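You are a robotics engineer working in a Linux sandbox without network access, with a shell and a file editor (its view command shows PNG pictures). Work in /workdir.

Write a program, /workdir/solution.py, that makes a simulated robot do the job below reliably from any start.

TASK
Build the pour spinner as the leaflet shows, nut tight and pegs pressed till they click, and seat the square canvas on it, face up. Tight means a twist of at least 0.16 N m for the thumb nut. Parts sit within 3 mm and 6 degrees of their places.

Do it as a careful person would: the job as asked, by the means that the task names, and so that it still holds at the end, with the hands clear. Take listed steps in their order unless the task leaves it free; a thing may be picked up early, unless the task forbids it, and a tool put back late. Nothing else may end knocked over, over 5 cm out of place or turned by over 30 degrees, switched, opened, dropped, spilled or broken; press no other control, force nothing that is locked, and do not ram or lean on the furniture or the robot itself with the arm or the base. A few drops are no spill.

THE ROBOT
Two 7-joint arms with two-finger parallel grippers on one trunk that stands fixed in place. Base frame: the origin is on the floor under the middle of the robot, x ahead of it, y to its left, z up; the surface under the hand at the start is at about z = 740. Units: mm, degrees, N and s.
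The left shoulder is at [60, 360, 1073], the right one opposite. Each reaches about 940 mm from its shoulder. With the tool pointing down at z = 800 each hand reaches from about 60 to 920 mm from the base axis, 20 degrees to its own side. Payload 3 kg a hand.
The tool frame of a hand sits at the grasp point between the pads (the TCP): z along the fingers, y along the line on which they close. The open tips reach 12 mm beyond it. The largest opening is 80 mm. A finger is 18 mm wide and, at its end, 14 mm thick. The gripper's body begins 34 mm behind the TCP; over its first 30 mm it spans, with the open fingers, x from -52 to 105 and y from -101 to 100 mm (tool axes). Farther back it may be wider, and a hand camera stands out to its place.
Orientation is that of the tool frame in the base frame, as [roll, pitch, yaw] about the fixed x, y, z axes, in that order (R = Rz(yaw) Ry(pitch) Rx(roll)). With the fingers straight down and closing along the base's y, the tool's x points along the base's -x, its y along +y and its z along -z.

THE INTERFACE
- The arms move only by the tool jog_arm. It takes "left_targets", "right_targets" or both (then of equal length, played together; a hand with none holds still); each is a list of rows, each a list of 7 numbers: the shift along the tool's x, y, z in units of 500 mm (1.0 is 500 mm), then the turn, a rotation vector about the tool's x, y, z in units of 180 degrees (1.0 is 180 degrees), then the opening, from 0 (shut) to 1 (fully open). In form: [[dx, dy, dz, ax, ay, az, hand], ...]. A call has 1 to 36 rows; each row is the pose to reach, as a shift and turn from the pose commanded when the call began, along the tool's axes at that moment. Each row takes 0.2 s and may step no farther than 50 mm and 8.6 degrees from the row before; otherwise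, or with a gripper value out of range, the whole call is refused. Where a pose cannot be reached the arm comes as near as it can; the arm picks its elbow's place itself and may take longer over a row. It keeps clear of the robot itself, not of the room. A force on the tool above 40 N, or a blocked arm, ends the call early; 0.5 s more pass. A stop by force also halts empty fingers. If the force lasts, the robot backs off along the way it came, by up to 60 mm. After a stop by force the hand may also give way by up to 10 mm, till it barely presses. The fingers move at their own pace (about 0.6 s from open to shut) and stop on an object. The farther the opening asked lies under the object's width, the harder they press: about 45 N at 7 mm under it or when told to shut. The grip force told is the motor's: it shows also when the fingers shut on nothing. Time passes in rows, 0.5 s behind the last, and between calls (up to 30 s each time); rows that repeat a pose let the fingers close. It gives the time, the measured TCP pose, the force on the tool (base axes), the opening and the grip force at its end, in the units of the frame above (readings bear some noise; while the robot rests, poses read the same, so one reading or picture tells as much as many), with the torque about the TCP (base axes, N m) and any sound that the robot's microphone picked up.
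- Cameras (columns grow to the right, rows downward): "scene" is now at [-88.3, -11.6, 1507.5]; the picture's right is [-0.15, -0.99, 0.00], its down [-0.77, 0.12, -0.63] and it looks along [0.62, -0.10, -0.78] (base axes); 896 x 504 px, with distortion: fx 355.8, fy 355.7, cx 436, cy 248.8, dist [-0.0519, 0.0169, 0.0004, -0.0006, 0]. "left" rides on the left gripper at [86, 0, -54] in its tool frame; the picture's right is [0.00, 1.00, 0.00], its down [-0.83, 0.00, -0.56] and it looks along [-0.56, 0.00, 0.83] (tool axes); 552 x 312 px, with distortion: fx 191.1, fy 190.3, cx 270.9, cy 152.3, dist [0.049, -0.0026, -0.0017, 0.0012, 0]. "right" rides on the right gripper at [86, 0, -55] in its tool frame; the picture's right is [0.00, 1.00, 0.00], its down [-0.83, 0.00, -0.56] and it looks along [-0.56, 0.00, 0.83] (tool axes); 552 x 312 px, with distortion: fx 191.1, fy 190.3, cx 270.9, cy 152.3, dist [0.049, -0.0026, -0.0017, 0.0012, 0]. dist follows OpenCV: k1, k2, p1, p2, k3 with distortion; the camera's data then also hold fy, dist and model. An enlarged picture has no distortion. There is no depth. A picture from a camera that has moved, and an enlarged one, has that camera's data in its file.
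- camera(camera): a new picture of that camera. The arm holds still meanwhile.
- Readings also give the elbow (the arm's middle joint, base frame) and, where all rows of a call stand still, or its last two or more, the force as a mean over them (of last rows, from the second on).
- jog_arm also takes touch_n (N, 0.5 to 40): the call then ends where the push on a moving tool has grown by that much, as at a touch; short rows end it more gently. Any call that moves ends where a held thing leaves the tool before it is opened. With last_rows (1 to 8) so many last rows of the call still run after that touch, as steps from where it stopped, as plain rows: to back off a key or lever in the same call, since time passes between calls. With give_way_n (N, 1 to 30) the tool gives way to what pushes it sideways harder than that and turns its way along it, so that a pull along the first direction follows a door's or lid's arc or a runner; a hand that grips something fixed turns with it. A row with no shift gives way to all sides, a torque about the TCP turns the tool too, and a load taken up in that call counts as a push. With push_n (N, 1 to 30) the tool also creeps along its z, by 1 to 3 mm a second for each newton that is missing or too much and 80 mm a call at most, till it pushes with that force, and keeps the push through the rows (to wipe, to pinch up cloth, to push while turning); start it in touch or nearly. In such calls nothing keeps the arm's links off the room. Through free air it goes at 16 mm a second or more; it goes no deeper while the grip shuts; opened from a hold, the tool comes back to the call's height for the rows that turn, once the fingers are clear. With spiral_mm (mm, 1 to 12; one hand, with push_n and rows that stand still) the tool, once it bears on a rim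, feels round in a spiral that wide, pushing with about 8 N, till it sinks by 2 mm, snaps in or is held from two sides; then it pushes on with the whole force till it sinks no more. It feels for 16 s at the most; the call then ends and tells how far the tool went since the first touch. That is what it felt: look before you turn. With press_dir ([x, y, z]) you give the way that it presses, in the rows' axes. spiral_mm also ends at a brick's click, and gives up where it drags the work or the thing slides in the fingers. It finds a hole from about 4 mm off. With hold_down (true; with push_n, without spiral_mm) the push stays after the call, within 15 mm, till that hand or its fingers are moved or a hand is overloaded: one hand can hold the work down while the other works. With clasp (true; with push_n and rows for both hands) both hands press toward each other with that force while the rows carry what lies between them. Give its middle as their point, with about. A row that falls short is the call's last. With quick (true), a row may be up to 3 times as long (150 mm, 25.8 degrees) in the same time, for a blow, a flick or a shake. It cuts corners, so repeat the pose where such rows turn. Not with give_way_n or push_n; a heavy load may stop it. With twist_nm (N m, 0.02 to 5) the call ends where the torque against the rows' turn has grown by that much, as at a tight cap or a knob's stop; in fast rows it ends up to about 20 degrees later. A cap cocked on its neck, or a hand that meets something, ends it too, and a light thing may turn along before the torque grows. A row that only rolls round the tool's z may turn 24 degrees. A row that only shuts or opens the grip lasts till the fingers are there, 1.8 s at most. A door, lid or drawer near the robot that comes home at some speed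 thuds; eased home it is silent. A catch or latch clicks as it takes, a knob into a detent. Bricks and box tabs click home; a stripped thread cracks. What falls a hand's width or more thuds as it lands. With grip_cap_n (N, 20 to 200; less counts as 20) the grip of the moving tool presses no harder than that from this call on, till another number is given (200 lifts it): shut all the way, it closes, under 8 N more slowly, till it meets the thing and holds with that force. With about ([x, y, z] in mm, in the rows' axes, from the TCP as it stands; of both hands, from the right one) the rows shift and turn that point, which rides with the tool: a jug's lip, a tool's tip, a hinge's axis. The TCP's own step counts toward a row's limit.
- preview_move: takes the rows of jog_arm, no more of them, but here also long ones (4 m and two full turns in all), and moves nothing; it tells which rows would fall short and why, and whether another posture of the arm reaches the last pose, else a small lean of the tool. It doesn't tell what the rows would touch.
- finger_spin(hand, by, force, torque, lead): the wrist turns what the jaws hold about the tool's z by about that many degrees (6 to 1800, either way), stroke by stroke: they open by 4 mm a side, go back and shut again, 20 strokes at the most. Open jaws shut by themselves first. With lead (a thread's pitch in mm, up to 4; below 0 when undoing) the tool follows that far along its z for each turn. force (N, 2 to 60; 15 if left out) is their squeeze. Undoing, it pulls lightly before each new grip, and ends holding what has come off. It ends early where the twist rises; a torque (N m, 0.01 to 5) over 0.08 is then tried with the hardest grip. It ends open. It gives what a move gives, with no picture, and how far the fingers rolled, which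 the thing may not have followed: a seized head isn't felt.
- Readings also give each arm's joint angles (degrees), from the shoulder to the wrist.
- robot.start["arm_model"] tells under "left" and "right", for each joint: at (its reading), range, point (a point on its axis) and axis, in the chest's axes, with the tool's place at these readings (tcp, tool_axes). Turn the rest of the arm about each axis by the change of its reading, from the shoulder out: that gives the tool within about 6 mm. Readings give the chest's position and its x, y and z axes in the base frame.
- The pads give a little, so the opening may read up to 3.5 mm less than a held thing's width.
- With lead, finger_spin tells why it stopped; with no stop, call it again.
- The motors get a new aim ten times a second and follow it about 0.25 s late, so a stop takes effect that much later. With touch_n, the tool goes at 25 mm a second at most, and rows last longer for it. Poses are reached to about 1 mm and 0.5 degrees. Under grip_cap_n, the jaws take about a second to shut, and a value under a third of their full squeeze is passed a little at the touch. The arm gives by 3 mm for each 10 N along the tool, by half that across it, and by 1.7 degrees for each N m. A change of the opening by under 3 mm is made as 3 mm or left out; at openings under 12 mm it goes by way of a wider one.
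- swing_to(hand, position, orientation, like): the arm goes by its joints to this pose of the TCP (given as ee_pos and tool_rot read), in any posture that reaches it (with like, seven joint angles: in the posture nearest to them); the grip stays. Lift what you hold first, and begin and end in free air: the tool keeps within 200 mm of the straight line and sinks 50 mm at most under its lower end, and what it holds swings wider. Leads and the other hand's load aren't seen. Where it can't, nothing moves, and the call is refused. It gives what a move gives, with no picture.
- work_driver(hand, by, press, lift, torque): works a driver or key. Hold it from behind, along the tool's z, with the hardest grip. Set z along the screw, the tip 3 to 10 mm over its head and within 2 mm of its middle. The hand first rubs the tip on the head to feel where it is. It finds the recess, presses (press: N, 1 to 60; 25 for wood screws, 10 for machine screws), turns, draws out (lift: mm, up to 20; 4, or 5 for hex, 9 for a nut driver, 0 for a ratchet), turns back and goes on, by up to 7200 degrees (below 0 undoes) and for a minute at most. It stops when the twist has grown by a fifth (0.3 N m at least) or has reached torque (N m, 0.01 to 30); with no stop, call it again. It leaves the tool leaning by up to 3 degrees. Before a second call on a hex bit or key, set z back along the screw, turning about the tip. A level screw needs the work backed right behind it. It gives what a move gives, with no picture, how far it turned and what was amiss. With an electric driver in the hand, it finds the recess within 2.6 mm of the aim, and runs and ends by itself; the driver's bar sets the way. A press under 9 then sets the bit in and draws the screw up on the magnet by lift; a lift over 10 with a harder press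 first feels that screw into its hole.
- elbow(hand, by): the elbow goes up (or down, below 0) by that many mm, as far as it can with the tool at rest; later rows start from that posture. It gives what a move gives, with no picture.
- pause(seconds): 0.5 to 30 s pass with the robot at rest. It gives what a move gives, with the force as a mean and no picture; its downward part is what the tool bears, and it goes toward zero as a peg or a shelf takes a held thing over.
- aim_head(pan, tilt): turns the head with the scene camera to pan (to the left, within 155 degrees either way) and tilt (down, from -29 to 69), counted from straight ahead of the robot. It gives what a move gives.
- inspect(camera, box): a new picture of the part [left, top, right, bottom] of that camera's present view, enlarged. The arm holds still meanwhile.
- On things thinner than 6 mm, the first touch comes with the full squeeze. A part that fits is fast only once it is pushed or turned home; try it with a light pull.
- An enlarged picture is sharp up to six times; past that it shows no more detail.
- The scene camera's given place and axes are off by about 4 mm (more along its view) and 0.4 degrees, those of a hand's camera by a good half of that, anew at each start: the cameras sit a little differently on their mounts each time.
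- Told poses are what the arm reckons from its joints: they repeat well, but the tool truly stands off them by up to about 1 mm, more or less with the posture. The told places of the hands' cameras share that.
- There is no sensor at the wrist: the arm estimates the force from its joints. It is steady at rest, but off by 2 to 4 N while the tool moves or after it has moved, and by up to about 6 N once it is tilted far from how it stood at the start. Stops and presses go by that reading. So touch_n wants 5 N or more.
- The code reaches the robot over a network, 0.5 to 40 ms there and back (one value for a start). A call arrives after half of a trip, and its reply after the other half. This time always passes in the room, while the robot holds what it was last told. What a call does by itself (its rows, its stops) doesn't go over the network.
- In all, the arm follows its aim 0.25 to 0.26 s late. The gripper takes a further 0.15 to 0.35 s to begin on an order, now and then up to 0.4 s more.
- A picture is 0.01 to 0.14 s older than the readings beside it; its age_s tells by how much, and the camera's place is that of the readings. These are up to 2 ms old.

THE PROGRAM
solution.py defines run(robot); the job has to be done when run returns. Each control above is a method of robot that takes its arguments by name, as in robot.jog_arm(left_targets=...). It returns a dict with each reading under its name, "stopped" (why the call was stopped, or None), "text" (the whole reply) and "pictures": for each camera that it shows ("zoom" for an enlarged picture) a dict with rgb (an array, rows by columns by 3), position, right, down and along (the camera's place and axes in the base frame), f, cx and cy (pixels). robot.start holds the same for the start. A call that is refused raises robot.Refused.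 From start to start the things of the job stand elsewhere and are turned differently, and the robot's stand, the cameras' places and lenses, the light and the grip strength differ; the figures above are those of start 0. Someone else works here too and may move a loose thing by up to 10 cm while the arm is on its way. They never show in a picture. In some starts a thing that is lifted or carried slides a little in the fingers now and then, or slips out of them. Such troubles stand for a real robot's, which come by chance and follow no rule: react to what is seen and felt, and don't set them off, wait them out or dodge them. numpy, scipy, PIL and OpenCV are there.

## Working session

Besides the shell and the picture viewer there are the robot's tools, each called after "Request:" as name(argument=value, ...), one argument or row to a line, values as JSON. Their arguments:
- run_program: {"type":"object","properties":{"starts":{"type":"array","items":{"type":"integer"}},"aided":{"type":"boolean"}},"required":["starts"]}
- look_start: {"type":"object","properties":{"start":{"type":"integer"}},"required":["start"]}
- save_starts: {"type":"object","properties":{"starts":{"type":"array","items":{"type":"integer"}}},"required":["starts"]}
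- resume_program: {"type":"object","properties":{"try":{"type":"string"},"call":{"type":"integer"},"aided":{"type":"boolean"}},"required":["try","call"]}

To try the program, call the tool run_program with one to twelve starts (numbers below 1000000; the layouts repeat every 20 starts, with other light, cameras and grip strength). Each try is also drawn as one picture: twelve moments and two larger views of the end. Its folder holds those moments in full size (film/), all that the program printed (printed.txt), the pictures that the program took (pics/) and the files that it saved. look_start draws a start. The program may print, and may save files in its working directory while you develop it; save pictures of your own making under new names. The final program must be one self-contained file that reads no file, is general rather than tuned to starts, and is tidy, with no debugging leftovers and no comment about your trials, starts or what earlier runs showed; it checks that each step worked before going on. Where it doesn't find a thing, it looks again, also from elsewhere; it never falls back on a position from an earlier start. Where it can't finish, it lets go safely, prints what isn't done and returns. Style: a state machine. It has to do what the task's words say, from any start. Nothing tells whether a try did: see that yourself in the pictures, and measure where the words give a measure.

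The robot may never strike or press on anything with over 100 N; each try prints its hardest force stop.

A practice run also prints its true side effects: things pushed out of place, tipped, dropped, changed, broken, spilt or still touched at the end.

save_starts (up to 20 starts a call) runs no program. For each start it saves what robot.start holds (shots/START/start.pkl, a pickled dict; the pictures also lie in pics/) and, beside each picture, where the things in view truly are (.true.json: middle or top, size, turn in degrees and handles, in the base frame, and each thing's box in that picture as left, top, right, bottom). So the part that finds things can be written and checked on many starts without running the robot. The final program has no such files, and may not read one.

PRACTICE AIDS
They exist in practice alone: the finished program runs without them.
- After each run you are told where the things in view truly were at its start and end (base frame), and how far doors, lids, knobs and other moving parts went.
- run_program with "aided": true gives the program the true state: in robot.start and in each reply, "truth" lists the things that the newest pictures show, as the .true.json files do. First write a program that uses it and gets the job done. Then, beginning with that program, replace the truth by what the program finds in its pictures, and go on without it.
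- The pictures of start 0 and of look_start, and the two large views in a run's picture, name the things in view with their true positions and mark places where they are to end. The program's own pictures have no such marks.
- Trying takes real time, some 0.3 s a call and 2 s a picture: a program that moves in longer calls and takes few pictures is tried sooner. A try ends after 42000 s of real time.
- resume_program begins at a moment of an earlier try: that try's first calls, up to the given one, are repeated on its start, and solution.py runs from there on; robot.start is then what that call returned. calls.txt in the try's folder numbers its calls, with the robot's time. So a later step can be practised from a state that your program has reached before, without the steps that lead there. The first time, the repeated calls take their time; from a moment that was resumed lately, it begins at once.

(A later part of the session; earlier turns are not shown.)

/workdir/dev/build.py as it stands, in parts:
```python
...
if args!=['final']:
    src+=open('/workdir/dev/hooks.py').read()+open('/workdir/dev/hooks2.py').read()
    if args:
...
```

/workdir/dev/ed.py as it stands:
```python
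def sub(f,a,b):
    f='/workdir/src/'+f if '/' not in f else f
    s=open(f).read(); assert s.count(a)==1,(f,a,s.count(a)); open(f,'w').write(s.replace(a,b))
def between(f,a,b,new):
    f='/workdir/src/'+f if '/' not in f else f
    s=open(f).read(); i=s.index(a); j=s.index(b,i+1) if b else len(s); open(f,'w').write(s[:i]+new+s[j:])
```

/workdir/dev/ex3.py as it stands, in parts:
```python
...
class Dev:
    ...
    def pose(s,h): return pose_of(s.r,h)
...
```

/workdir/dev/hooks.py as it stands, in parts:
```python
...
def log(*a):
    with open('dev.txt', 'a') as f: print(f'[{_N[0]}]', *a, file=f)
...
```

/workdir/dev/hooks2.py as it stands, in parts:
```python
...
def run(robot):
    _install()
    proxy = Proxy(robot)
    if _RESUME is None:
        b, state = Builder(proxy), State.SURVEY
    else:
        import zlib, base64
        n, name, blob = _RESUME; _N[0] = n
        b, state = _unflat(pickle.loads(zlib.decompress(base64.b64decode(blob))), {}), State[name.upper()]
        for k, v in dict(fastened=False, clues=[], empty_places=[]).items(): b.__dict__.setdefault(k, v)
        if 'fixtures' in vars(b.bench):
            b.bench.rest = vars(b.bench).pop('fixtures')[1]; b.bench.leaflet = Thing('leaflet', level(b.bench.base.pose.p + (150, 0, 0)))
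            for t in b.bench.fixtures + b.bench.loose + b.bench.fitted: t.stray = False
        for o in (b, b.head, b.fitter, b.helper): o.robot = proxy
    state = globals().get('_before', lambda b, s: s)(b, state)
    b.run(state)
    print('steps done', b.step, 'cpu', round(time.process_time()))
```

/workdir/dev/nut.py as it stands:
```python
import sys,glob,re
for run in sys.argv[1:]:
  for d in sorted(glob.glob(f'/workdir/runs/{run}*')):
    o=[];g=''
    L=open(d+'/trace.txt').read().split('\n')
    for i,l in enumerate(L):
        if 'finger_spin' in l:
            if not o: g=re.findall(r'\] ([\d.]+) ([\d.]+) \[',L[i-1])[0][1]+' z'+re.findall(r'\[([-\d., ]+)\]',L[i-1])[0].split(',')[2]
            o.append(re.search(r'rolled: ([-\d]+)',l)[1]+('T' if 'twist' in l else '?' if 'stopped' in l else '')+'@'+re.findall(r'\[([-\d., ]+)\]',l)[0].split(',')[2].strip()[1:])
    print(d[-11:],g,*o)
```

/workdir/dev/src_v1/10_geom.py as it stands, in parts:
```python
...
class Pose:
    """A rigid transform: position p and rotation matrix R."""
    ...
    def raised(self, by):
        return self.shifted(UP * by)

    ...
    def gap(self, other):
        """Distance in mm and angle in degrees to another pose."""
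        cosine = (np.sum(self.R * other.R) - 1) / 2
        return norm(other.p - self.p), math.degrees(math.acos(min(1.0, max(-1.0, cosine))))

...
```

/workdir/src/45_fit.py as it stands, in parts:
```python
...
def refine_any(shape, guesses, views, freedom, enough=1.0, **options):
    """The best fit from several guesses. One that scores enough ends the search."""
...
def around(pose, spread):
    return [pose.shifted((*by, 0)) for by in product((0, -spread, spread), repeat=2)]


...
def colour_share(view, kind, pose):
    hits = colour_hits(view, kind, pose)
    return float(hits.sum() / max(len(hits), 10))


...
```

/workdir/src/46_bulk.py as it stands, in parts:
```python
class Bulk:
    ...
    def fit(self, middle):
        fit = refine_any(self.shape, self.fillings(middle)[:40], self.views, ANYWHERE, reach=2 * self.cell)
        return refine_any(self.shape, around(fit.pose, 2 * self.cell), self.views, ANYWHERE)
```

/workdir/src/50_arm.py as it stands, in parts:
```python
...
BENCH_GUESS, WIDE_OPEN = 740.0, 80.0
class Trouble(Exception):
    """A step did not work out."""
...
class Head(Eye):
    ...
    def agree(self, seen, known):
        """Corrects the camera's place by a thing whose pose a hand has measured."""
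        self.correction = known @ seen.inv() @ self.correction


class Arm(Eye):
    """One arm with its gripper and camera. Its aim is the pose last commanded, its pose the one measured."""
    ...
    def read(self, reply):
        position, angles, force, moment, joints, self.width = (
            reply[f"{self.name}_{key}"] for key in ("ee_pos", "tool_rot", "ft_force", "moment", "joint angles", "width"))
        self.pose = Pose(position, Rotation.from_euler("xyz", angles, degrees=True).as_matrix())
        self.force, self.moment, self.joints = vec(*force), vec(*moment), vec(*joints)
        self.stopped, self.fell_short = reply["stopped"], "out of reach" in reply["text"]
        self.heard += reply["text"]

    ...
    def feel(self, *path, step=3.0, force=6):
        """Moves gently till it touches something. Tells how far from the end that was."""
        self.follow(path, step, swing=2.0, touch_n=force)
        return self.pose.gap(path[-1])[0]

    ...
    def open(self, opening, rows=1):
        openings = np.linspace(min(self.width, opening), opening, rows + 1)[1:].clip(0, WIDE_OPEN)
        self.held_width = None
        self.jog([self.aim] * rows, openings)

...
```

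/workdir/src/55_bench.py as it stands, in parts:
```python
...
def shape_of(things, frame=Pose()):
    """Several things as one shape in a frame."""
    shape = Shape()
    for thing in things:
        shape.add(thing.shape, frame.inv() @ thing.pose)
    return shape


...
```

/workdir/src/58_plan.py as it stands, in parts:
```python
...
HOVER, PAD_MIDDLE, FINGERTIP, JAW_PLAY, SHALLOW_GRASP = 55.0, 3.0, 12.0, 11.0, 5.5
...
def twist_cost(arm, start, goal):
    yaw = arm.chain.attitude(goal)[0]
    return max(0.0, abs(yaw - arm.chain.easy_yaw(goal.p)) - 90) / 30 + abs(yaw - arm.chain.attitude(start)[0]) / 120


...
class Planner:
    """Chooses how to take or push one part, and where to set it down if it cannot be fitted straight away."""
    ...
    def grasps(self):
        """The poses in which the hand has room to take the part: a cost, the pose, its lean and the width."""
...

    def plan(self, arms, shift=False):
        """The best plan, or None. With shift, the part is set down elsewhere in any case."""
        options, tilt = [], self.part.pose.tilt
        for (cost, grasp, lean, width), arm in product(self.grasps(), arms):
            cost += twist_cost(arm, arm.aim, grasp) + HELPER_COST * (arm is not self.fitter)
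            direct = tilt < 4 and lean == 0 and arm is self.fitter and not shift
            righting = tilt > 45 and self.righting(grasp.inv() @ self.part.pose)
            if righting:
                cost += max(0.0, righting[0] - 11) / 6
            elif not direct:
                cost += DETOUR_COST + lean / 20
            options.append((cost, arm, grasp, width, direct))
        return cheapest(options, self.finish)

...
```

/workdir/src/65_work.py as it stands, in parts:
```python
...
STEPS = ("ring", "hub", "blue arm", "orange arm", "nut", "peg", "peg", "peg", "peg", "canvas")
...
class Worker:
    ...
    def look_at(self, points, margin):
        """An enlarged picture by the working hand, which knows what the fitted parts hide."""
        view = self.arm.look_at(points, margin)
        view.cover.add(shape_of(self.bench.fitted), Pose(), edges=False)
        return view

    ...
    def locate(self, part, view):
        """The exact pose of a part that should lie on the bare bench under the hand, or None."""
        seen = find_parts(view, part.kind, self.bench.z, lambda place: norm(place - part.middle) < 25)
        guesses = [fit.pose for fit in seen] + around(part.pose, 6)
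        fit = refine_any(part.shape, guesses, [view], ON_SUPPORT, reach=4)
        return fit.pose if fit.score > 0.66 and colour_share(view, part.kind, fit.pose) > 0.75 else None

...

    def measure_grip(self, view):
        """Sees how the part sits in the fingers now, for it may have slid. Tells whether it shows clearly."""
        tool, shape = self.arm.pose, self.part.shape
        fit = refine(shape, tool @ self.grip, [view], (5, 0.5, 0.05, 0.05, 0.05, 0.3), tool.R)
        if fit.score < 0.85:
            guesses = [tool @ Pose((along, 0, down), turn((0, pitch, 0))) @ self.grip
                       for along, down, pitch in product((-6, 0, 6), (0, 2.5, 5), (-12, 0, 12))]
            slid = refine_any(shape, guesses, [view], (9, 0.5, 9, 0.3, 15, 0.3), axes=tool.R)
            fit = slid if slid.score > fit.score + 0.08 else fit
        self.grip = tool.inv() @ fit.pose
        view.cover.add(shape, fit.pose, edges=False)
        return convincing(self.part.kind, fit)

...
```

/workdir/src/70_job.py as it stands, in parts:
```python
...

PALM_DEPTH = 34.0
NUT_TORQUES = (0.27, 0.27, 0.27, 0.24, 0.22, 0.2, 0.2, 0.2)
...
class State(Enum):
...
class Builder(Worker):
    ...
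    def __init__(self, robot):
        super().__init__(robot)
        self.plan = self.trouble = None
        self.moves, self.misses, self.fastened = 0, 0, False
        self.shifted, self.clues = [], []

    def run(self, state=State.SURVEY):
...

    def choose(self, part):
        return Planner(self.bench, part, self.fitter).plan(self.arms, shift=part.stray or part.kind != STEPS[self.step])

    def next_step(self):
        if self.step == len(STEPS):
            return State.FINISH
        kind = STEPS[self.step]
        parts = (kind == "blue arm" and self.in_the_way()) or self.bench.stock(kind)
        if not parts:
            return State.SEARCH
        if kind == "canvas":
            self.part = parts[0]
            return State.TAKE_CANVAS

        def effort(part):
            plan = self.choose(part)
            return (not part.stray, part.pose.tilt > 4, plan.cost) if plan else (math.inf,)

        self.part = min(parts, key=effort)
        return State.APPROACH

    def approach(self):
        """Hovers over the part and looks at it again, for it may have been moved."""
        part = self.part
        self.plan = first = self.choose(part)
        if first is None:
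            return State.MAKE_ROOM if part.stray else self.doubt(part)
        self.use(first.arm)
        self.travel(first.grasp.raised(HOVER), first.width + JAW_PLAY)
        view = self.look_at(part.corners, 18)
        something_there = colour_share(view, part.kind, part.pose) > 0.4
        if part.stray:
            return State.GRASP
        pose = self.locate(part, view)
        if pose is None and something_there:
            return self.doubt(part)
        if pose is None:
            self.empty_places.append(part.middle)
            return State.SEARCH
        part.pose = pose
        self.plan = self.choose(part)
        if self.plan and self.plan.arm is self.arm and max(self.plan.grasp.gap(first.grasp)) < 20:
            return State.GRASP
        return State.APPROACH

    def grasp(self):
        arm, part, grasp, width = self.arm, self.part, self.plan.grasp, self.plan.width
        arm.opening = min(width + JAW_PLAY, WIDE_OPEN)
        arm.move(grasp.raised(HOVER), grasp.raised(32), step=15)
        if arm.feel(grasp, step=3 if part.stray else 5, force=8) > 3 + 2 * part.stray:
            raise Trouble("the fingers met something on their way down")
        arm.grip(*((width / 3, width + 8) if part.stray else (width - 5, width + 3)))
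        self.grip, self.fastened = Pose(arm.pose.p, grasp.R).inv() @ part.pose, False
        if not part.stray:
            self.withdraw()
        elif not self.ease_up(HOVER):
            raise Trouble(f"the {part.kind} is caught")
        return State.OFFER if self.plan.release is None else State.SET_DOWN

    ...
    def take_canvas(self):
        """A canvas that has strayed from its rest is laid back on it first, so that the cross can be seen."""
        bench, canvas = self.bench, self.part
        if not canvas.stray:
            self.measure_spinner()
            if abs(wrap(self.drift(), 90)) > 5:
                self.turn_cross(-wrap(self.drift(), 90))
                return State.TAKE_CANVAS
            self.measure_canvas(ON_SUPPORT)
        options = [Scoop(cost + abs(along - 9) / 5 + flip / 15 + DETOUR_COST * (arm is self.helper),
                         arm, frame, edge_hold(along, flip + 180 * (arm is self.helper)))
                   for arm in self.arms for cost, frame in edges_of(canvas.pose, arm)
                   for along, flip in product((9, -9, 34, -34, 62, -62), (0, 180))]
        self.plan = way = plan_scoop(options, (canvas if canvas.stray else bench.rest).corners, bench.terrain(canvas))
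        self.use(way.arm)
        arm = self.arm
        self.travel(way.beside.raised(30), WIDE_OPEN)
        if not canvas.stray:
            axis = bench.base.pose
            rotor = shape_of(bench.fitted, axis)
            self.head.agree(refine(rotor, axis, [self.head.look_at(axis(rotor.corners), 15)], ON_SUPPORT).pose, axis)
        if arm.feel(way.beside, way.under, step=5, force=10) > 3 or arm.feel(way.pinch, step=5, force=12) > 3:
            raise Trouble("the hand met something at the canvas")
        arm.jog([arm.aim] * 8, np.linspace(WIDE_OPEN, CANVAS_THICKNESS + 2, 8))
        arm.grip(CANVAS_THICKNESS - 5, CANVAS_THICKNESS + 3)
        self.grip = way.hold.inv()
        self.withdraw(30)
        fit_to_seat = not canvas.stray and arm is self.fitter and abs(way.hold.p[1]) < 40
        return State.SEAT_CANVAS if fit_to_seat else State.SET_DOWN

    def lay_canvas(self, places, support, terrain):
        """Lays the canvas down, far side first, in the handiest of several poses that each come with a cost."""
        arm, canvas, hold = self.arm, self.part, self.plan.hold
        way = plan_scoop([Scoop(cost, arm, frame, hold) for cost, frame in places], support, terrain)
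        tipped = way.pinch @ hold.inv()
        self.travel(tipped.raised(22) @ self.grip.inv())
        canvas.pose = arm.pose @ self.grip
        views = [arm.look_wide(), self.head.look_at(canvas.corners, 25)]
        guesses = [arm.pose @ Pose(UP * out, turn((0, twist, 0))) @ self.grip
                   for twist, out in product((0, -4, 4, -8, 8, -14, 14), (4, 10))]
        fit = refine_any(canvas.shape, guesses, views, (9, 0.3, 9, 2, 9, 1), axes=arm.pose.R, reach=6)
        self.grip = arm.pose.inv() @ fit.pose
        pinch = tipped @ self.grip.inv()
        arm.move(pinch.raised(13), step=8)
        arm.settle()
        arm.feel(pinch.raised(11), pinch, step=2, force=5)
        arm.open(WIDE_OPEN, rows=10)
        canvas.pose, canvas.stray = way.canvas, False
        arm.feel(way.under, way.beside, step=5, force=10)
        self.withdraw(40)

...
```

View /workdir/pics/m.png

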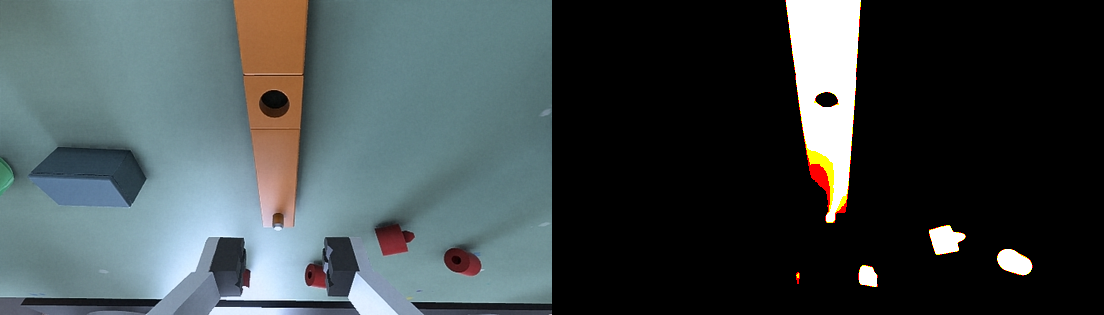

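```bash
cd /workdir && cat > /tmp/e.py <<'E'
exec(open('/workdir/dev/ed.py').read())
sub('65_work.py','fit.score > 0.66 and colour_share(view, part.kind, fit.pose) > 0.75 else None','fit.score > max(0.66, 1.5 - colour_share(view, part.kind, fit.pose)) else None')
between('70_job.py','''            axis = bench.base.pose
            rotor = shape_of''','        if arm.feel(way.beside','''            self.calibrate_head()
''')
sub('65_work.py','''    def measure_grip''','''    def calibrate_head(self):
        axis = self.bench.base.pose
        rotor = shape_of(self.bench.fitted, axis)
        view = self.head.look_at(axis(rotor.corners), 15)
        self.head.agree(refine_any(rotor, around(axis, 2.5), [view], (20, 20, 5, 0.01, 0.01, 20), reach=2).pose, axis)

    def measure_grip''')
sub('70_job.py','(9, 0.3, 9, 2, 9, 1)','(9, 1.5, 9, 2, 9, 1)')
between('70_job.py','    def choose','    def next_step','''    def choose(self, part):
        """Plans a grasp. It favours the one that the hand hovers over, and shuns those that were tried in vain."""
        def dislike(grasp):
            elsewhere = max(grasp.raised(HOVER).gap(self.arm.aim)) > SAME_GRASP
            return 4 * elsewhere + 8 * sum(max(grasp.gap(tried)) < SAME_GRASP for tried in self.failed_grasps)

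        shift = part.stray or part.kind != STEPS[self.step]
        return Planner(self.bench, part, self.fitter).plan(self.arms, shift, dislike)

''')
sub('70_job.py','''max(self.plan.grasp.gap(first.grasp)) < 20:
            return State.GRASP
''','''max(self.plan.grasp.gap(first.grasp)) < SAME_GRASP:
            return State.GRASP
        self.failed_grasps.append(first.grasp)
''')
sub('70_job.py','''        arm.opening = min(width + JAW_PLAY, WIDE_OPEN)
''','''        self.failed_grasps.append(grasp)
        arm.opening = min(width + JAW_PLAY, WIDE_OPEN)
''')
sub('70_job.py','''        self.grip, self.fastened = Pose(arm.pose.p''','''        self.failed_grasps.pop()
        self.grip, self.fastened = Pose(arm.pose.p''')
sub('70_job.py','self.shifted, self.clues = [], []','self.shifted, self.clues, self.failed_grasps = [], [], []')
sub('70_job.py','''0, 0, False
        self.empty_places.clear()
''','''0, 0, False
        self.empty_places, self.failed_grasps = [], []
''')
sub('70_job.py','PALM_DEPTH = 34.0','PALM_DEPTH, SAME_GRASP = 34.0, 20.0')
sub('58_plan.py','def plan(self, arms, shift=False):','def plan(self, arms, shift, dislike):')
sub('58_plan.py','cost += twist_cost(arm, arm.aim, grasp) + HELPER','cost += dislike(grasp) + twist_cost(arm, arm.aim, grasp) + HELPER')
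sub('/workdir/dev/hooks2.py','dict(fastened=False,','dict(fastened=False, failed_grasps=[],')
E
python3 /tmp/e.py; cat > dev/drop.py <<'E'

_SHOW, _ABORT = 0, 45
_P = dict(ring=.5, hub=.6, nut=.5, peg=.22, canvas=0); _P['blue arm'] = _P['orange arm'] = .6
def _before(b, state):
    rng = np.random.default_rng(int(np.asarray(b.robot.start['pictures']['scene']['rgb']).sum()) if 'scene' in b.robot.start.get('pictures', {}) else globals().get('_SEED', 1))
    due, count = [None], Counter()
    grip0, jog0 = Arm.grip, Arm.jog
    def grip(self, *a):
        grip0(self, *a); kind = b.part.kind
        due[0] = rng.uniform(1, 5) if rng.random() < _P[kind] * .5 ** count[b.step, kind] else None
    def jog(self, poses, openings=None, **o):
        if self.held_width and due[0] is not None and not o:
            k = max(0, int(due[0] / .2))
            if k < len(poses) + 2:
                due[0] = None; count[b.step, b.part.kind] += 1
                rows = (list(poses) + [poses[-1]] * 6)[:k + 4][:36]; w = self.held_width; self.held_width = None
                jog0(self, rows, [0] * (len(rows) - 4) + [w + 12] * 4)
                if b.part.kind == 'canvas': jog0(self, [self.aim] * 2, [60, 60])
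                jog0(self, [self.aim], [0]); log('INJECTED', b.part.kind, self.pose.p)
                raise Trouble('the part slipped out of the fingers')
            due[0] -= .2 * len(poses) + .5
        return jog0(self, poses, openings, **o)
    Arm.grip, Arm.jog = grip, jog
    return state
E
python3 dev/build.py +dev/drop.py
```

```text
(no output)
```

Request:
run_program(
  starts=[62,63,64,65,66,67,68,69],
  aided=true,
)

```text
start 62: the program ran to its end; ended at 1533 s after 915 calls; force stops 0; side effects: none; picture: runs/022_start62/film.png
truly, at the start (base frame, mm): thrust ring middle [456.0, 34.0, 746.0], turned 75.0 degrees; slotted hub middle [367.0, -168.0, 754.0], turned -87.0 degrees; blue spinner arm middle [606.0, 94.0, 753.0], turned 3.0 degrees; orange spinner arm middle [719.0, 148.0, 753.0], turned 0.0 degrees; square canvas middle [592.0, -260.0, 783.0], turned -87.0 degrees; thumb nut middle [587.0, 217.0, 747.0], turned 114.0 degrees; canvas peg middle [437.0, 129.0, 752.0], turned 66.0 degrees; canvas peg middle [495.0, 174.0, 752.0], turned 74.0 degrees; canvas peg middle [401.0, 26.0, 752.0], turned -34.0 degrees; canvas peg middle [501.0, -120.0, 752.0], turned 132.0 degrees; long whisk middle [635.0, 283.0, 841.0], turned -90.0 degrees; canvas rest middle [592.0, -260.0, 757.0], turned -87.0 degrees; battery cap middle [510.0, 285.0, 752.0], turned -90.0 degrees; red-tipped battery middle [635.0, 335.0, 771.0], turned -90.0 degrees; whisk holder middle [635.0, 330.0, 814.0], turned -90.0 degrees; green mixing beaker middle [510.0, 370.0, 779.0], turned -90.0 degrees
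truly, at the end (base frame, mm): thrust ring middle [609.0, -40.0, 770.0], turned 121.0 degrees; slotted hub middle [610.0, -40.0, 790.0], turned 139.0 degrees; blue spinner arm middle [440.0, -49.0, 752.0], turned -95.0 degrees; orange spinner arm middle [719.0, 148.0, 753.0], turned 0.0 degrees; square canvas middle [592.0, -260.0, 783.0], turned -87.0 degrees; thumb nut middle [587.0, 217.0, 747.0], turned 114.0 degrees; canvas peg middle [437.0, 129.0, 752.0], turned 66.0 degrees; canvas peg middle [495.0, 174.0, 752.0], turned 74.0 degrees; canvas peg middle [401.0, 26.0, 752.0], turned -34.0 degrees; canvas peg middle [495.0, -166.0, 752.0], turned 105.0 degrees; green mixing beaker middle [510.0, 370.0, 779.0], turned -90.0 degrees; mixer stand base middle [595.0, 524.0, 764.0], turned -90.0 degrees; mixer arm middle [485.0, 684.0, 750.0], turned -90.0 degrees; long whisk middle [635.0, 283.0, 841.0], turned -90.0 degrees; battery cap middle [510.0, 285.0, 752.0], turned -90.0 degrees; red-tipped battery middle [635.0, 380.0, 771.0], turned -90.0 degrees
Not fitted: blue arm, orange arm, nut, peg, peg, peg, peg, canvas. Last trouble: the fingers did not close on the part.
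steps done 2 cpu 229

start 63: the program ran to its end; ended at 1377 s after 844 calls; force stops 6, the hardest at 114 N; side effects: none; picture: runs/022_start63/film.png
truly, at the start (base frame, mm): thrust ring middle [725.0, -84.0, 746.0], turned -39.0 degrees; slotted hub middle [412.0, -371.0, 754.0], turned 147.0 degrees; blue spinner arm middle [597.0, -10.0, 753.0], turned 11.0 degrees; orange spinner arm middle [701.0, 78.0, 753.0], turned -165.0 degrees; square canvas middle [606.0, -396.0, 783.0], turned -69.0 degrees; thumb nut middle [448.0, -39.0, 747.0], turned -128.0 degrees; canvas peg middle [527.0, 84.0, 752.0], turned 8.0 degrees; canvas peg middle [432.0, 81.0, 752.0], turned -125.0 degrees; canvas peg middle [484.0, -135.0, 752.0], turned 180.0 degrees; canvas peg middle [498.0, -201.0, 752.0], turned -71.0 degrees; long whisk middle [635.0, 183.0, 841.0], turned -90.0 degrees; red-tipped battery middle [635.0, 235.0, 771.0], turned -90.0 degrees; whisk holder middle [635.0, 230.0, 814.0], turned -90.0 degrees; red-tipped battery middle [635.0, 280.0, 771.0], turned -90.0 degrees; green mixing beaker middle [510.0, 270.0, 779.0], turned -90.0 degrees; battery cap middle [510.0, 185.0, 752.0], turned -90.0 degrees
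truly, at the end (base frame, mm): thrust ring middle [610.0, -140.0, 770.0], turned 6.0 degrees; slotted hub middle [412.0, -371.0, 754.0], turned 147.0 degrees; blue spinner arm middle [597.0, -10.0, 753.0], turned 11.0 degrees; orange spinner arm middle [701.0, 78.0, 753.0], turned -165.0 degrees; square canvas middle [606.0, -396.0, 783.0], turned -69.0 degrees; thumb nut middle [448.0, -39.0, 747.0], turned -128.0 degrees; canvas peg middle [527.0, 84.0, 752.0], turned 8.0 degrees; canvas peg middle [432.0, 81.0, 752.0], turned -125.0 degrees; canvas peg middle [484.0, -135.0, 752.0], turned 180.0 degrees; canvas peg middle [498.0, -201.0, 752.0], turned -71.0 degrees; mixer arm middle [485.0, 584.0, 750.0], turned -90.0 degrees; mixer stand base middle [595.0, 425.0, 764.0], turned -90.0 degrees; green mixing beaker middle [510.0, 270.0, 779.0], turned -90.0 degrees; canvas rest middle [606.0, -396.0, 757.0], turned -69.0 degrees; red-tipped battery middle [635.0, 280.0, 771.0], turned -90.0 degrees
Not fitted: ring, hub, blue arm, orange arm, nut, peg, peg, peg, peg, canvas. Last trouble: the left arm did not get through: stopped in row 12 (left hand): the force on the tool passed its limit at 61 N (the readings are from after the stop); the commanded pose is now the measured one.
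steps done 0 cpu 135

start 64: the program ran to its end; ended at 831 s after 507 calls; force stops 0; side effects: none; picture: runs/022_start64/film.png
truly, at the start (base frame, mm): thrust ring middle [442.0, 115.0, 746.0], turned 33.0 degrees; slotted hub middle [359.0, -206.0, 754.0], turned -105.0 degrees; blue spinner arm middle [632.0, 27.0, 753.0], turned -5.0 degrees; orange spinner arm middle [622.0, 101.0, 753.0], turned -2.0 degrees; square canvas middle [686.0, -299.0, 783.0], turned -95.0 degrees; thumb nut middle [716.0, 155.0, 747.0], turned 29.0 degrees; canvas peg middle [539.0, -130.0, 752.0], turned -29.0 degrees; canvas peg middle [413.0, -64.0, 752.0], turned -69.0 degrees; canvas peg middle [555.0, -220.0, 752.0], turned 72.0 degrees; canvas peg middle [521.0, -50.0, 752.0], turned -16.0 degrees; long whisk middle [685.0, 233.0, 841.0], turned -90.0 degrees; battery cap middle [560.0, 235.0, 752.0], turned -90.0 degrees; green mixing beaker middle [560.0, 320.0, 779.0], turned -90.0 degrees; red-tipped battery middle [685.0, 285.0, 771.0], turned -90.0 degrees; whisk holder middle [685.0, 280.0, 814.0], turned -90.0 degrees; red-tipped battery middle [685.0, 330.0, 771.0], turned -90.0 degrees
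truly, at the end (base frame, mm): thrust ring middle [661.0, -91.0, 770.0], turned 81.0 degrees; slotted hub middle [660.0, -91.0, 790.0], turned -139.0 degrees; blue spinner arm middle [485.0, 1.0, 752.0], turned -142.0 degrees; orange spinner arm middle [622.0, 101.0, 753.0], turned -2.0 degrees; square canvas middle [686.0, -299.0, 783.0], turned -95.0 degrees; thumb nut middle [716.0, 155.0, 747.0], turned 29.0 degrees; canvas peg middle [382.0, 72.0, 754.0], turned -40.0 degrees; canvas peg middle [421.0, -178.0, 752.0], turned -85.0 degrees; canvas peg middle [507.0, -234.0, 752.0], turned 141.0 degrees; canvas peg middle [521.0, -50.0, 752.0], turned -16.0 degrees; mixer arm middle [535.0, 634.0, 750.0], turned -90.0 degrees; green mixing beaker middle [560.0, 320.0, 779.0], turned -90.0 degrees; mixer stand base middle [645.0, 474.0, 764.0], turned -90.0 degrees; battery cap middle [560.0, 235.0, 752.0], turned -90.0 degrees
Not fitted: blue arm, orange arm, nut, peg, peg, peg, peg, canvas. Last trouble: the fingers did not close on the part.
steps done 2 cpu 100

start 65: the program ran to its end; ended at 838 s after 528 calls; force stops 0; side effects: none; picture: runs/022_start65/film.png
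truly, at the start (base frame, mm): thrust ring middle [513.0, 107.0, 746.0], turned -169.0 degrees; slotted hub middle [436.0, -265.0, 754.0], turned -165.0 degrees; blue spinner arm middle [686.0, 3.0, 753.0], turned -3.0 degrees; orange spinner arm middle [740.0, 90.0, 753.0], turned 2.0 degrees; square canvas middle [712.0, -378.0, 783.0], turned -120.0 degrees; thumb nut middle [594.0, 78.0, 747.0], turned 9.0 degrees; canvas peg middle [498.0, -124.0, 752.0], turned 50.0 degrees; canvas peg middle [522.0, -208.0, 752.0], turned 88.0 degrees; canvas peg middle [490.0, -54.0, 752.0], turned 15.0 degrees; canvas peg middle [551.0, -81.0, 752.0], turned -4.0 degrees; long whisk middle [735.0, 183.0, 841.0], turned -90.0 degrees; battery cap middle [610.0, 185.0, 752.0], turned -90.0 degrees; green mixing beaker middle [610.0, 270.0, 779.0], turned -90.0 degrees; red-tipped battery middle [735.0, 235.0, 771.0], turned -90.0 degrees; whisk holder middle [735.0, 230.0, 814.0], turned -90.0 degrees; red-tipped battery middle [735.0, 280.0, 771.0], turned -90.0 degrees
truly, at the end (base frame, mm): thrust ring middle [710.0, -141.0, 770.0], turned -124.0 degrees; slotted hub middle [710.0, -140.0, 790.0], turned 135.0 degrees; blue spinner arm middle [711.0, -140.0, 805.0], turned 135.0 degrees; orange spinner arm middle [730.0, 77.0, 752.0], turned -6.0 degrees; square canvas middle [712.0, -378.0, 783.0], turned -120.0 degrees; thumb nut middle [594.0, 78.0, 747.0], turned 9.0 degrees; canvas peg middle [498.0, -124.0, 752.0], turned 50.0 degrees; canvas peg middle [522.0, -208.0, 752.0], turned 88.0 degrees; canvas peg middle [490.0, -54.0, 752.0], turned 15.0 degrees; canvas peg middle [551.0, -81.0, 752.0], turned -4.0 degrees; mixer arm middle [585.0, 584.0, 750.0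], turned -90.0 degrees; green mixing beaker middle [610.0, 270.0, 779.0], turned -90.0 degrees; mixer stand base middle [695.0, 425.0, 764.0], turned -90.0 degrees
Not fitted: orange arm, nut, peg, peg, peg, peg, canvas. Last trouble: the fingers did not close on the part.
steps done 3 cpu 93

start 66: the program ran to its end; ended at 1485 s after 831 calls; force stops 0; side effects: none; picture: runs/022_start66/film.png
truly, at the start (base frame, mm): thrust ring middle [491.0, 193.0, 746.0], turned 173.0 degrees; slotted hub middle [478.0, -109.0, 754.0], turned 28.0 degrees; blue spinner arm middle [621.0, 106.0, 753.0], turned 6.0 degrees; orange spinner arm middle [344.0, -21.0, 753.0], turned 64.0 degrees; square canvas middle [590.0, -284.0, 783.0], turned -89.0 degrees; thumb nut middle [737.0, -23.0, 747.0], turned 27.0 degrees; canvas peg middle [448.0, 104.0, 752.0], turned 17.0 degrees; canvas peg middle [605.0, 180.0, 752.0], turned -99.0 degrees; canvas peg middle [602.0, 57.0, 752.0], turned 180.0 degrees; canvas peg middle [453.0, -312.0, 752.0], turned 132.0 degrees; long whisk middle [635.0, 283.0, 841.0], turned -90.0 degrees; canvas rest middle [590.0, -284.0, 757.0], turned -89.0 degrees; red-tipped battery middle [635.0, 335.0, 771.0], turned -90.0 degrees; whisk holder middle [635.0, 330.0, 814.0], turned -90.0 degrees; green mixing beaker middle [510.0, 370.0, 779.0], turned -90.0 degrees; battery cap middle [510.0, 285.0, 752.0], turned -90.0 degrees
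truly, at the end (base frame, mm): slotted hub middle [608.0, -40.0, 790.0], turned 47.0 degrees; blue spinner arm middle [608.0, -40.0, 805.0], turned -44.0 degrees; orange spinner arm middle [608.0, -40.0, 805.0], turned 46.0 degrees; square canvas middle [608.0, -41.0, 837.0], turned -89.0 degrees; thumb nut middle [609.0, -40.0, 817.0], turned 150.0 degrees; canvas peg middle [545.0, 21.0, 823.0], turned 6.0 degrees; canvas peg middle [671.0, -101.0, 823.0], turned 0.0 degrees; canvas peg middle [548.0, -104.0, 823.0], turned 46.0 degrees; green mixing beaker middle [510.0, 370.0, 779.0], turned -90.0 degrees; mixer stand base middle [595.0, 524.0, 764.0], turned -90.0 degrees; mixer arm middle [485.0, 684.0, 750.0], turned -90.0 degrees; long whisk middle [635.0, 283.0, 841.0], turned -90.0 degrees; battery cap middle [510.0, 285.0, 752.0], turned -90.0 degrees; red-tipped battery middle [635.0, 380.0, 771.0], turned -90.0 degrees; red-tipped battery middle [635.0, 335.0, 771.0], turned -90.0 degrees; whisk holder middle [635.0, 330.0, 814.0], turned -90.0 degrees
steps done 10 cpu 136

start 67: the program ran to its end; ended at 1026 s after 553 calls; force stops 0; side effects: none; picture: runs/022_start67/film.png
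truly, at the start (base frame, mm): thrust ring middle [393.0, -126.0, 746.0], turned 87.0 degrees; slotted hub middle [426.0, 4.0, 754.0], turned 142.0 degrees; blue spinner arm middle [628.0, 9.0, 753.0], turned -4.0 degrees; orange spinner arm middle [684.0, 97.0, 753.0], turned 6.0 degrees; square canvas middle [624.0, -398.0, 783.0], turned -74.0 degrees; thumb nut middle [667.0, -255.0, 747.0], turned 140.0 degrees; canvas peg middle [452.0, -199.0, 752.0], turned 43.0 degrees; canvas peg middle [336.0, 41.0, 752.0], turned 83.0 degrees; canvas peg middle [530.0, -289.0, 752.0], turned 151.0 degrees; canvas peg middle [386.0, -210.0, 752.0], turned -160.0 degrees; long whisk middle [635.0, 183.0, 841.0], turned -90.0 degrees; battery cap middle [510.0, 185.0, 752.0], turned -90.0 degrees; green mixing beaker middle [510.0, 270.0, 779.0], turned -90.0 degrees; canvas rest middle [624.0, -398.0, 757.0], turned -74.0 degrees; whisk holder middle [635.0, 230.0, 814.0], turned -90.0 degrees; red-tipped battery middle [635.0, 235.0, 771.0], turned -90.0 degrees
truly, at the end (base frame, mm): thrust ring middle [610.0, -140.0, 770.0], turned 58.0 degrees; slotted hub middle [610.0, -140.0, 790.0], turned 135.0 degrees; blue spinner arm middle [611.0, -141.0, 805.0], turned 135.0 degrees; orange spinner arm middle [610.0, -141.0, 805.0], turned 45.0 degrees; square canvas middle [610.0, -140.0, 837.0], turned -90.0 degrees; canvas peg middle [673.0, -202.0, 823.0], turned 125.0 degrees; canvas peg middle [672.0, -78.0, 823.0], turned -123.0 degrees; canvas peg middle [548.0, -79.0, 823.0], turned 102.0 degrees; canvas peg middle [548.0, -203.0, 823.0], turned 36.0 degrees; mixer arm middle [485.0, 584.0, 750.0], turned -90.0 degrees; mixer stand base middle [595.0,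 424.0, 764.0], turned -90.0 degrees; green mixing beaker middle [510.0, 270.0, 779.0], turned -90.0 degrees; canvas rest middle [624.0, -398.0, 757.0], turned -74.0 degrees; red-tipped battery middle [635.0, 280.0, 771.0], turned -90.0 degrees
steps done 10 cpu 88

start 68: the program ran to its end; ended at 1539 s after 902 calls; force stops 0; side effects: none; picture: runs/022_start68/film.png
truly, at the start (base frame, mm): thrust ring middle [728.0, -16.0, 746.0], turned 30.0 degrees; slotted hub middle [368.0, -46.0, 754.0], turned -113.0 degrees; blue spinner arm middle [617.0, 84.0, 753.0], turned -4.0 degrees; orange spinner arm middle [421.0, 117.0, 753.0], turned 110.0 degrees; square canvas middle [602.0, -269.0, 783.0], turned -112.0 degrees; thumb nut middle [586.0, 219.0, 747.0], turned -123.0 degrees; canvas peg middle [435.0, -103.0, 752.0], turned -89.0 degrees; canvas peg middle [665.0, 139.0, 752.0], turned -74.0 degrees; canvas peg middle [708.0, -108.0, 752.0], turned -90.0 degrees; canvas peg middle [487.0, -81.0, 752.0], turned -35.0 degrees; long whisk middle [635.0, 283.0, 841.0], turned -90.0 degrees; canvas rest middle [602.0, -269.0, 757.0], turned -112.0 degrees; spinner base middle [610.0, -40.0, 780.0], turned -90.0 degrees; whisk holder middle [635.0, 330.0, 814.0], turned -90.0 degrees; battery cap middle [510.0, 285.0, 752.0], turned -90.0 degrees; red-tipped battery middle [635.0, 335.0, 771.0], turned -90.0 degrees
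truly, at the end (base frame, mm): thrust ring middle [610.0, -40.0, 770.0], turned 112.0 degrees; slotted hub middle [368.0, -46.0, 754.0], turned -113.0 degrees; blue spinner arm middle [617.0, 84.0, 753.0], turned -4.0 degrees; orange spinner arm middle [421.0, 117.0, 753.0], turned 110.0 degrees; square canvas middle [602.0, -269.0, 783.0], turned -112.0 degrees; thumb nut middle [586.0, 219.0, 747.0], turned -123.0 degrees; canvas peg middle [435.0, -103.0, 752.0], turned -89.0 degrees; canvas peg middle [665.0, 139.0, 752.0], turned -74.0 degrees; canvas peg middle [708.0, -108.0, 752.0], turned -90.0 degrees; canvas peg middle [487.0, -81.0, 752.0], turned -35.0 degrees; green mixing beaker middle [510.0, 370.0, 779.0], turned -90.0 degrees; mixer stand base middle [595.0, 525.0, 764.0], turned -90.0 degrees; mixer arm middle [485.0, 684.0, 750.0], turned -90.0 degrees; long whisk middle [635.0, 283.0, 841.0], turned -90.0 degrees; battery cap middle [510.0, 285.0, 752.0], turned -90.0 degrees; red-tipped battery middle [635.0, 380.0, 771.0], turned -90.0 degrees
Not fitted: ring, hub, blue arm, orange arm, nut, peg, peg, peg, peg, canvas. Last trouble: the part slipped out of the fingers.
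steps done 0 cpu 157

start 69: the program ran to its end; ended at 1201 s after 742 calls; force stops 0; side effects: none; picture: runs/022_start69/film.png
truly, at the start (base frame, mm): thrust ring middle [485.0, -205.0, 746.0], turned -84.0 degrees; slotted hub middle [486.0, 1.0, 754.0], turned -72.0 degrees; blue spinner arm middle [570.0, 98.0, 753.0], turned 3.0 degrees; orange spinner arm middle [629.0, 197.0, 753.0], turned -1.0 degrees; square canvas middle [624.0, -311.0, 783.0], turned -70.0 degrees; thumb nut middle [406.0, 107.0, 747.0], turned -178.0 degrees; canvas peg middle [364.0, 52.0, 752.0], turned -39.0 degrees; canvas peg middle [382.0, 162.0, 752.0], turned 150.0 degrees; canvas peg middle [549.0, -160.0, 752.0], turned -76.0 degrees; canvas peg middle [488.0, -93.0, 752.0], turned -72.0 degrees; long whisk middle [635.0, 283.0, 841.0], turned -90.0 degrees; canvas rest middle [624.0, -311.0, 757.0], turned -70.0 degrees; battery cap middle [510.0, 285.0, 752.0], turned -90.0 degrees; green mixing beaker middle [510.0, 370.0, 779.0], turned -90.0 degrees; red-tipped battery middle [635.0, 335.0, 771.0], turned -90.0 degrees; whisk holder middle [635.0, 330.0, 814.0], turned -90.0 degrees
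truly, at the end (base frame, mm): thrust ring middle [610.0, -40.0, 770.0], turned -20.0 degrees; slotted hub middle [486.0, 1.0, 754.0], turned -72.0 degrees; blue spinner arm middle [570.0, 98.0, 753.0], turned 3.0 degrees; orange spinner arm middle [629.0, 197.0, 753.0], turned -1.0 degrees; square canvas middle [624.0, -311.0, 783.0], turned -70.0 degrees; thumb nut middle [406.0, 107.0, 747.0], turned -178.0 degrees; canvas peg middle [364.0, 52.0, 752.0], turned -39.0 degrees; canvas peg middle [382.0, 162.0, 752.0], turned 150.0 degrees; canvas peg middle [549.0, -160.0, 752.0], turned -76.0 degrees; canvas peg middle [488.0, -93.0, 752.0], turned -72.0 degrees; green mixing beaker middle [510.0, 370.0, 779.0], turned -90.0 degrees; mixer stand base middle [595.0, 524.0, 764.0], turned -90.0 degrees; mixer arm middle [485.0, 684.0, 750.0], turned -90.0 degrees; long whisk middle [635.0, 283.0, 841.0], turned -90.0 degrees; battery cap middle [510.0, 285.0, 752.0], turned -90.0 degrees; red-tipped battery middle [635.0, 380.0, 771.0], turned -90.0 degrees
Not fitted: ring, hub, blue arm, orange arm, nut, peg, peg, peg, peg, canvas. Last trouble: a ring is not to be found.
steps done 0 cpu 114
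```

```bash
cd /workdir; python3 dev/sm.py 022 | grep start | cut -c1-330; grep -h "passed its limit" runs/022_start63/trace.txt | cut -c1-250; awk -F'[][]' '$2>=30 && $2<=110' runs/022_start63/dev.txt | grep -v "next_step\|find_parts [hbonp]" | cut -c1-150
```

```text
start62  :SV ring:agoi.c, hub:ago!58rSagoi.c, peg:agd!96rSaX110aROOM125rSaX144SX179 blue:ago!203rSX230ag!252rSX279aSX316ag!338rSX365ag!387rSX415ag!437rSX464ag!486rSX513ag!538rSX568ag!593rSX622ag!647rSX676aaag!704rSX731ag!755rSX784ag!809rSX838aag!866rSX896F
start63  :SV ring:agoi!42rSaX54SaX75SaX110SaX131SaX166SaX201SaX205SaX226SaX261SaX296SaX331Sa!365rSa!396rSaX424SaX459SaX483Sa!521rSaX550SaX585Sa!623rSaX651SaX686Sa!725rSaX741Sa!779rSaX807SF
start64  :SV ring:ago!39rSagoi.c, hub:agoi.c, peg:agdagd blue:ago!120rSag!141rSag!163rSag!184rSag!204rSag!224rSag!246rSaSX283agdaSag!321rSag!340rSag!359rSag!380rSag!401rSag!420rSag!439rSag!460rSag!480rSag!501F
start65  :SV ring:agoi..c, hub:agoi.c, blue:ago!80rSagoi.c, oran:ago!124rSag!145rSag!166rSag!187rSag!208rSag!229rSag!250rSag!271rSag!292rSag!313rSag!333rSag!354rSag!374rSag!394rSag!415rSag!435rSag!455rSag!476rSag!496rSag!516rF
start66  :SV ring:agoi.c, hub:ago!56rSagoi.c, nut:agd peg:agd blue:agoi.c, oran:ago!152rSagoi.c, nut:agoi.sc, peg:agdagoi.pc,agdago!283rSagdagdago!347rSaagdagoi.pc,agdagdagoi.p^oi.p^oi.p^oi.p^!522drSagoi.p^oi.p^oi.pc,aX618SX653aROOM671SX688aROOM703agdaagdag!752rSagoi.pc, canv:TAKESEATCHECF
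start67  :SV ring:ago!39rSagdagd!73rSaSagoi.c, hub:agoi.c, nut:agd!137rSagd peg:agd blue:agoi.c, oran:agd!205rSagdago!239rSagoi.c, nut:ago!282rSagoi.sc, peg:agd!330rSagdagoi.pc,agdagoi.pc,agdagoi.pc,agdagoi.pc, canv:TAKESEATCHECF
start68  :SV ring:agoi!43rSaX55SaX76SaX111SaX147SaX168SaX203SaX238SaX275SaX298SaX335SaX359SaX382SaX403SaX424SaX445SaX480SaX515SaX550SaX585SaX608SaX645SaX681SaX716SaX752SaX787SaX823SaX846SaX883F
start69  :SV ring:agoi!42rSaX55SaX90SaX125SaX161SaX198SaX234SaX271SaX306SaX343SaX379SaX415SaX450SaX485SaX520SX556X564X581X597X614X631X648X665X682X699SSaF
365 603.7 jog_arm l {'left_targets': 12} [585.9, 612.9, 854.7] [-179.7, -11.8, 159.5] [-0.1, -1.8, 3.3] 47.2 0.5 [-6.5, 28.9, -18.2, 112.8, 1.1, 48.3, -44.5] left joints allow a turn about the tool's z of: [180.0, -200.0] | stops so far: 1, the harde
396 651.1 jog_arm l {'left_targets': 13} [603.2, 664.4, 830.6] [-179.8, -12.3, 158.1] [0.0, -1.6, 2.1] 47.2 0.0 [-15.1, 36.3, -13.4, 103.6, -1.5, 49.2, -47.3] left joints allow a turn about the tool's z of: [180.0, -200.0] | stops so far: 2, the hard
521 853.8 jog_arm l {'left_targets': 12} [584.9, 611.2, 854.9] [-179.6, -12.0, 159.4] [-3.5, -0.3, 3.1] 47.2 0.0 [-34.7, 28.0, 11.5, 112.6, -17.6, 50.2, -32.1] left joints allow a turn about the tool's z of: [200.0, -200.0] | stops so far: 3, the har
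623 1016.7 jog_arm l {'left_targets': 12} [580.7, 600.3, 855.6] [-179.6, -11.9, 160.3] [-2.6, -0.3, 3.2] 47.2 0.6 [-22.3, 26.2, -0.8, 114.8, -9.8, 48.4, -35.6] left joints allow a turn about the tool's z of: [200.0, -190.0] | stops so far: 4, the har
725 1184.9 jog_arm l {'left_targets': 11} [569.7, 594.3, 854.0] [179.3, 0.0, 4.2] [-4.6, -1.5, 3.4] 47.2 0.0 [-39.1, 22.4, 14.0, 124.7, -8.3, 34.1, -195.0] left joints allow a turn about the tool's z of: [50.0, -360.0] | stops so far: 5, the hardest 
779 1277.6 jog_arm l {'left_targets': 12} [583.3, 610.2, 855.1] [-179.4, -11.9, 159.4] [-2.7, 1.4, 3.6] 47.2 0.0 [-12.8, 27.7, -11.5, 113.4, -3.3, 48.4, -41.6] left joints allow a turn about the tool's z of: [180.0, -200.0] | stops so far: 6, the har
[30]    refine survey leaflet s=1.00 at [ 785.2 -234.2  740.4] d=[-2.79  1.8   0.  ] r=[ 0.  -0.   0.3]
[30]    refine_any find_flat canvas s=0.95 [ 604.55 -396.96  775.37] rv[ 0.   0.  20.4]
[30]    refine survey canvas s=0.95 at [ 605.3 -397.4  775.3] d=[ 0.75 -0.45 -0.07] r=[0.  0.  0.3]
[30]    find_parts ring 0.95 [724. -85. 746.] t0 | 0.95 [724. -85. 746.] t0
[30]    choose right cost 4.0 [724. -85. 754.] yaw 0 lean 0 direct
[30] == approach ring [723.77 -84.72 740.4 ] rv[-0.  0.  0.]
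[30]    choose right cost 4.0 [724. -85. 754.] yaw 0 lean 0 direct
[33]    find_parts ring 0.98 [725. -84. 746.] t0 | 0.98 [725. -84. 746.] t0
[33]    refine_any locate ring s=0.97 [724.6  -84.32 740.48] rv[ 0. -0.  0.]
[33]    choose right cost 0.0 [725. -84. 754.] yaw 0 lean 0 direct
[33] == grasp ring [724.6  -84.32 740.48] rv[ 0. -0.  0.]
[37] == offer ring 
[40]    refine measure_grip ring s=0.99 at [ 610.1 -140.   843.6] d=[0.13 0.54 0.  ] r=[ 0. -0. -0.]
[40]    measure_grip True [-0.78 -0.13 13.82] rv[ -0. 180.   0.]
[40] == insert ring 
[42] INJECTED ring [ 609.4 -140.7  842.7]
[42] TROUBLE the part slipped out of the fingers
[42] == recover ring 
[46] == review ring 
[49]    refine_any find_flat base s=0.87 [ 609.06 -140.78  740.43] rv[-0. -0.  0.]
[50]    refine_any measure_spinner base s=0.85 [ 609.86 -140.6   740.43] rv[-0.  0.  0.]
[50] == search ring 
[54]    find_parts ring 0.88 [ 620. -142.  758.] t90 | 0.88 [ 620. -142.  758.] t90
[54]    choose None
[54] == approach ring [ 625.88 -142.91  758.41] rv[-122.4   10.   122.4]
[54]    choose None
[54] == examine ring 
[69]    clumps [[610.0, -140.0, 776.0]]
[69]    refine_any fit ring s=0.42 [ 609.92 -145.4   769.44] rv[-85.5 -17.6 -13.3]
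[69]    refine_any fit ring s=0.41 [ 609.91 -145.38  769.45] rv[-85.4 -17.5 -13.4]
[69] == search ring 
[75]    find_parts ring 0.88 [ 620. -142.  758.] t90 | 0.88 [ 620. -142.  758.] t90
[75]    choose None
[75] == approach ring [ 625.81 -142.95  758.41] rv[-122.2   10.5  122.2]
[75]    choose None
[75] == examine ring 
[90]    clumps [[610.0, -140.0, 776.0]]
[90]    refine_any fit ring s=0.41 [ 608.93 -134.85  769.65] rv[  38.9 -108.6  114.2]
[90]    refine_any fit ring s=0.41 [ 608.92 -134.88  769.65] rv[  39.1 -108.5  114.4]
[90] == search ring 
[96]    find_parts ring 
[110]    find_parts ring 
[110]    find_parts ring 0.80 [ 613. -150.  758.] t90 | 0.76 [ 613. -150.  758.] t90 | 0.75 [767. 178. 746.] t0 | 0.75 [767. 178. 746.] t0 | 0.67 [662
[110]    choose None
[110] == approach ring [ 616.35 -155.54  758.41] rv[-91.4  51.7  91.4]
[110]    choose None
[110] == examine ring 
```

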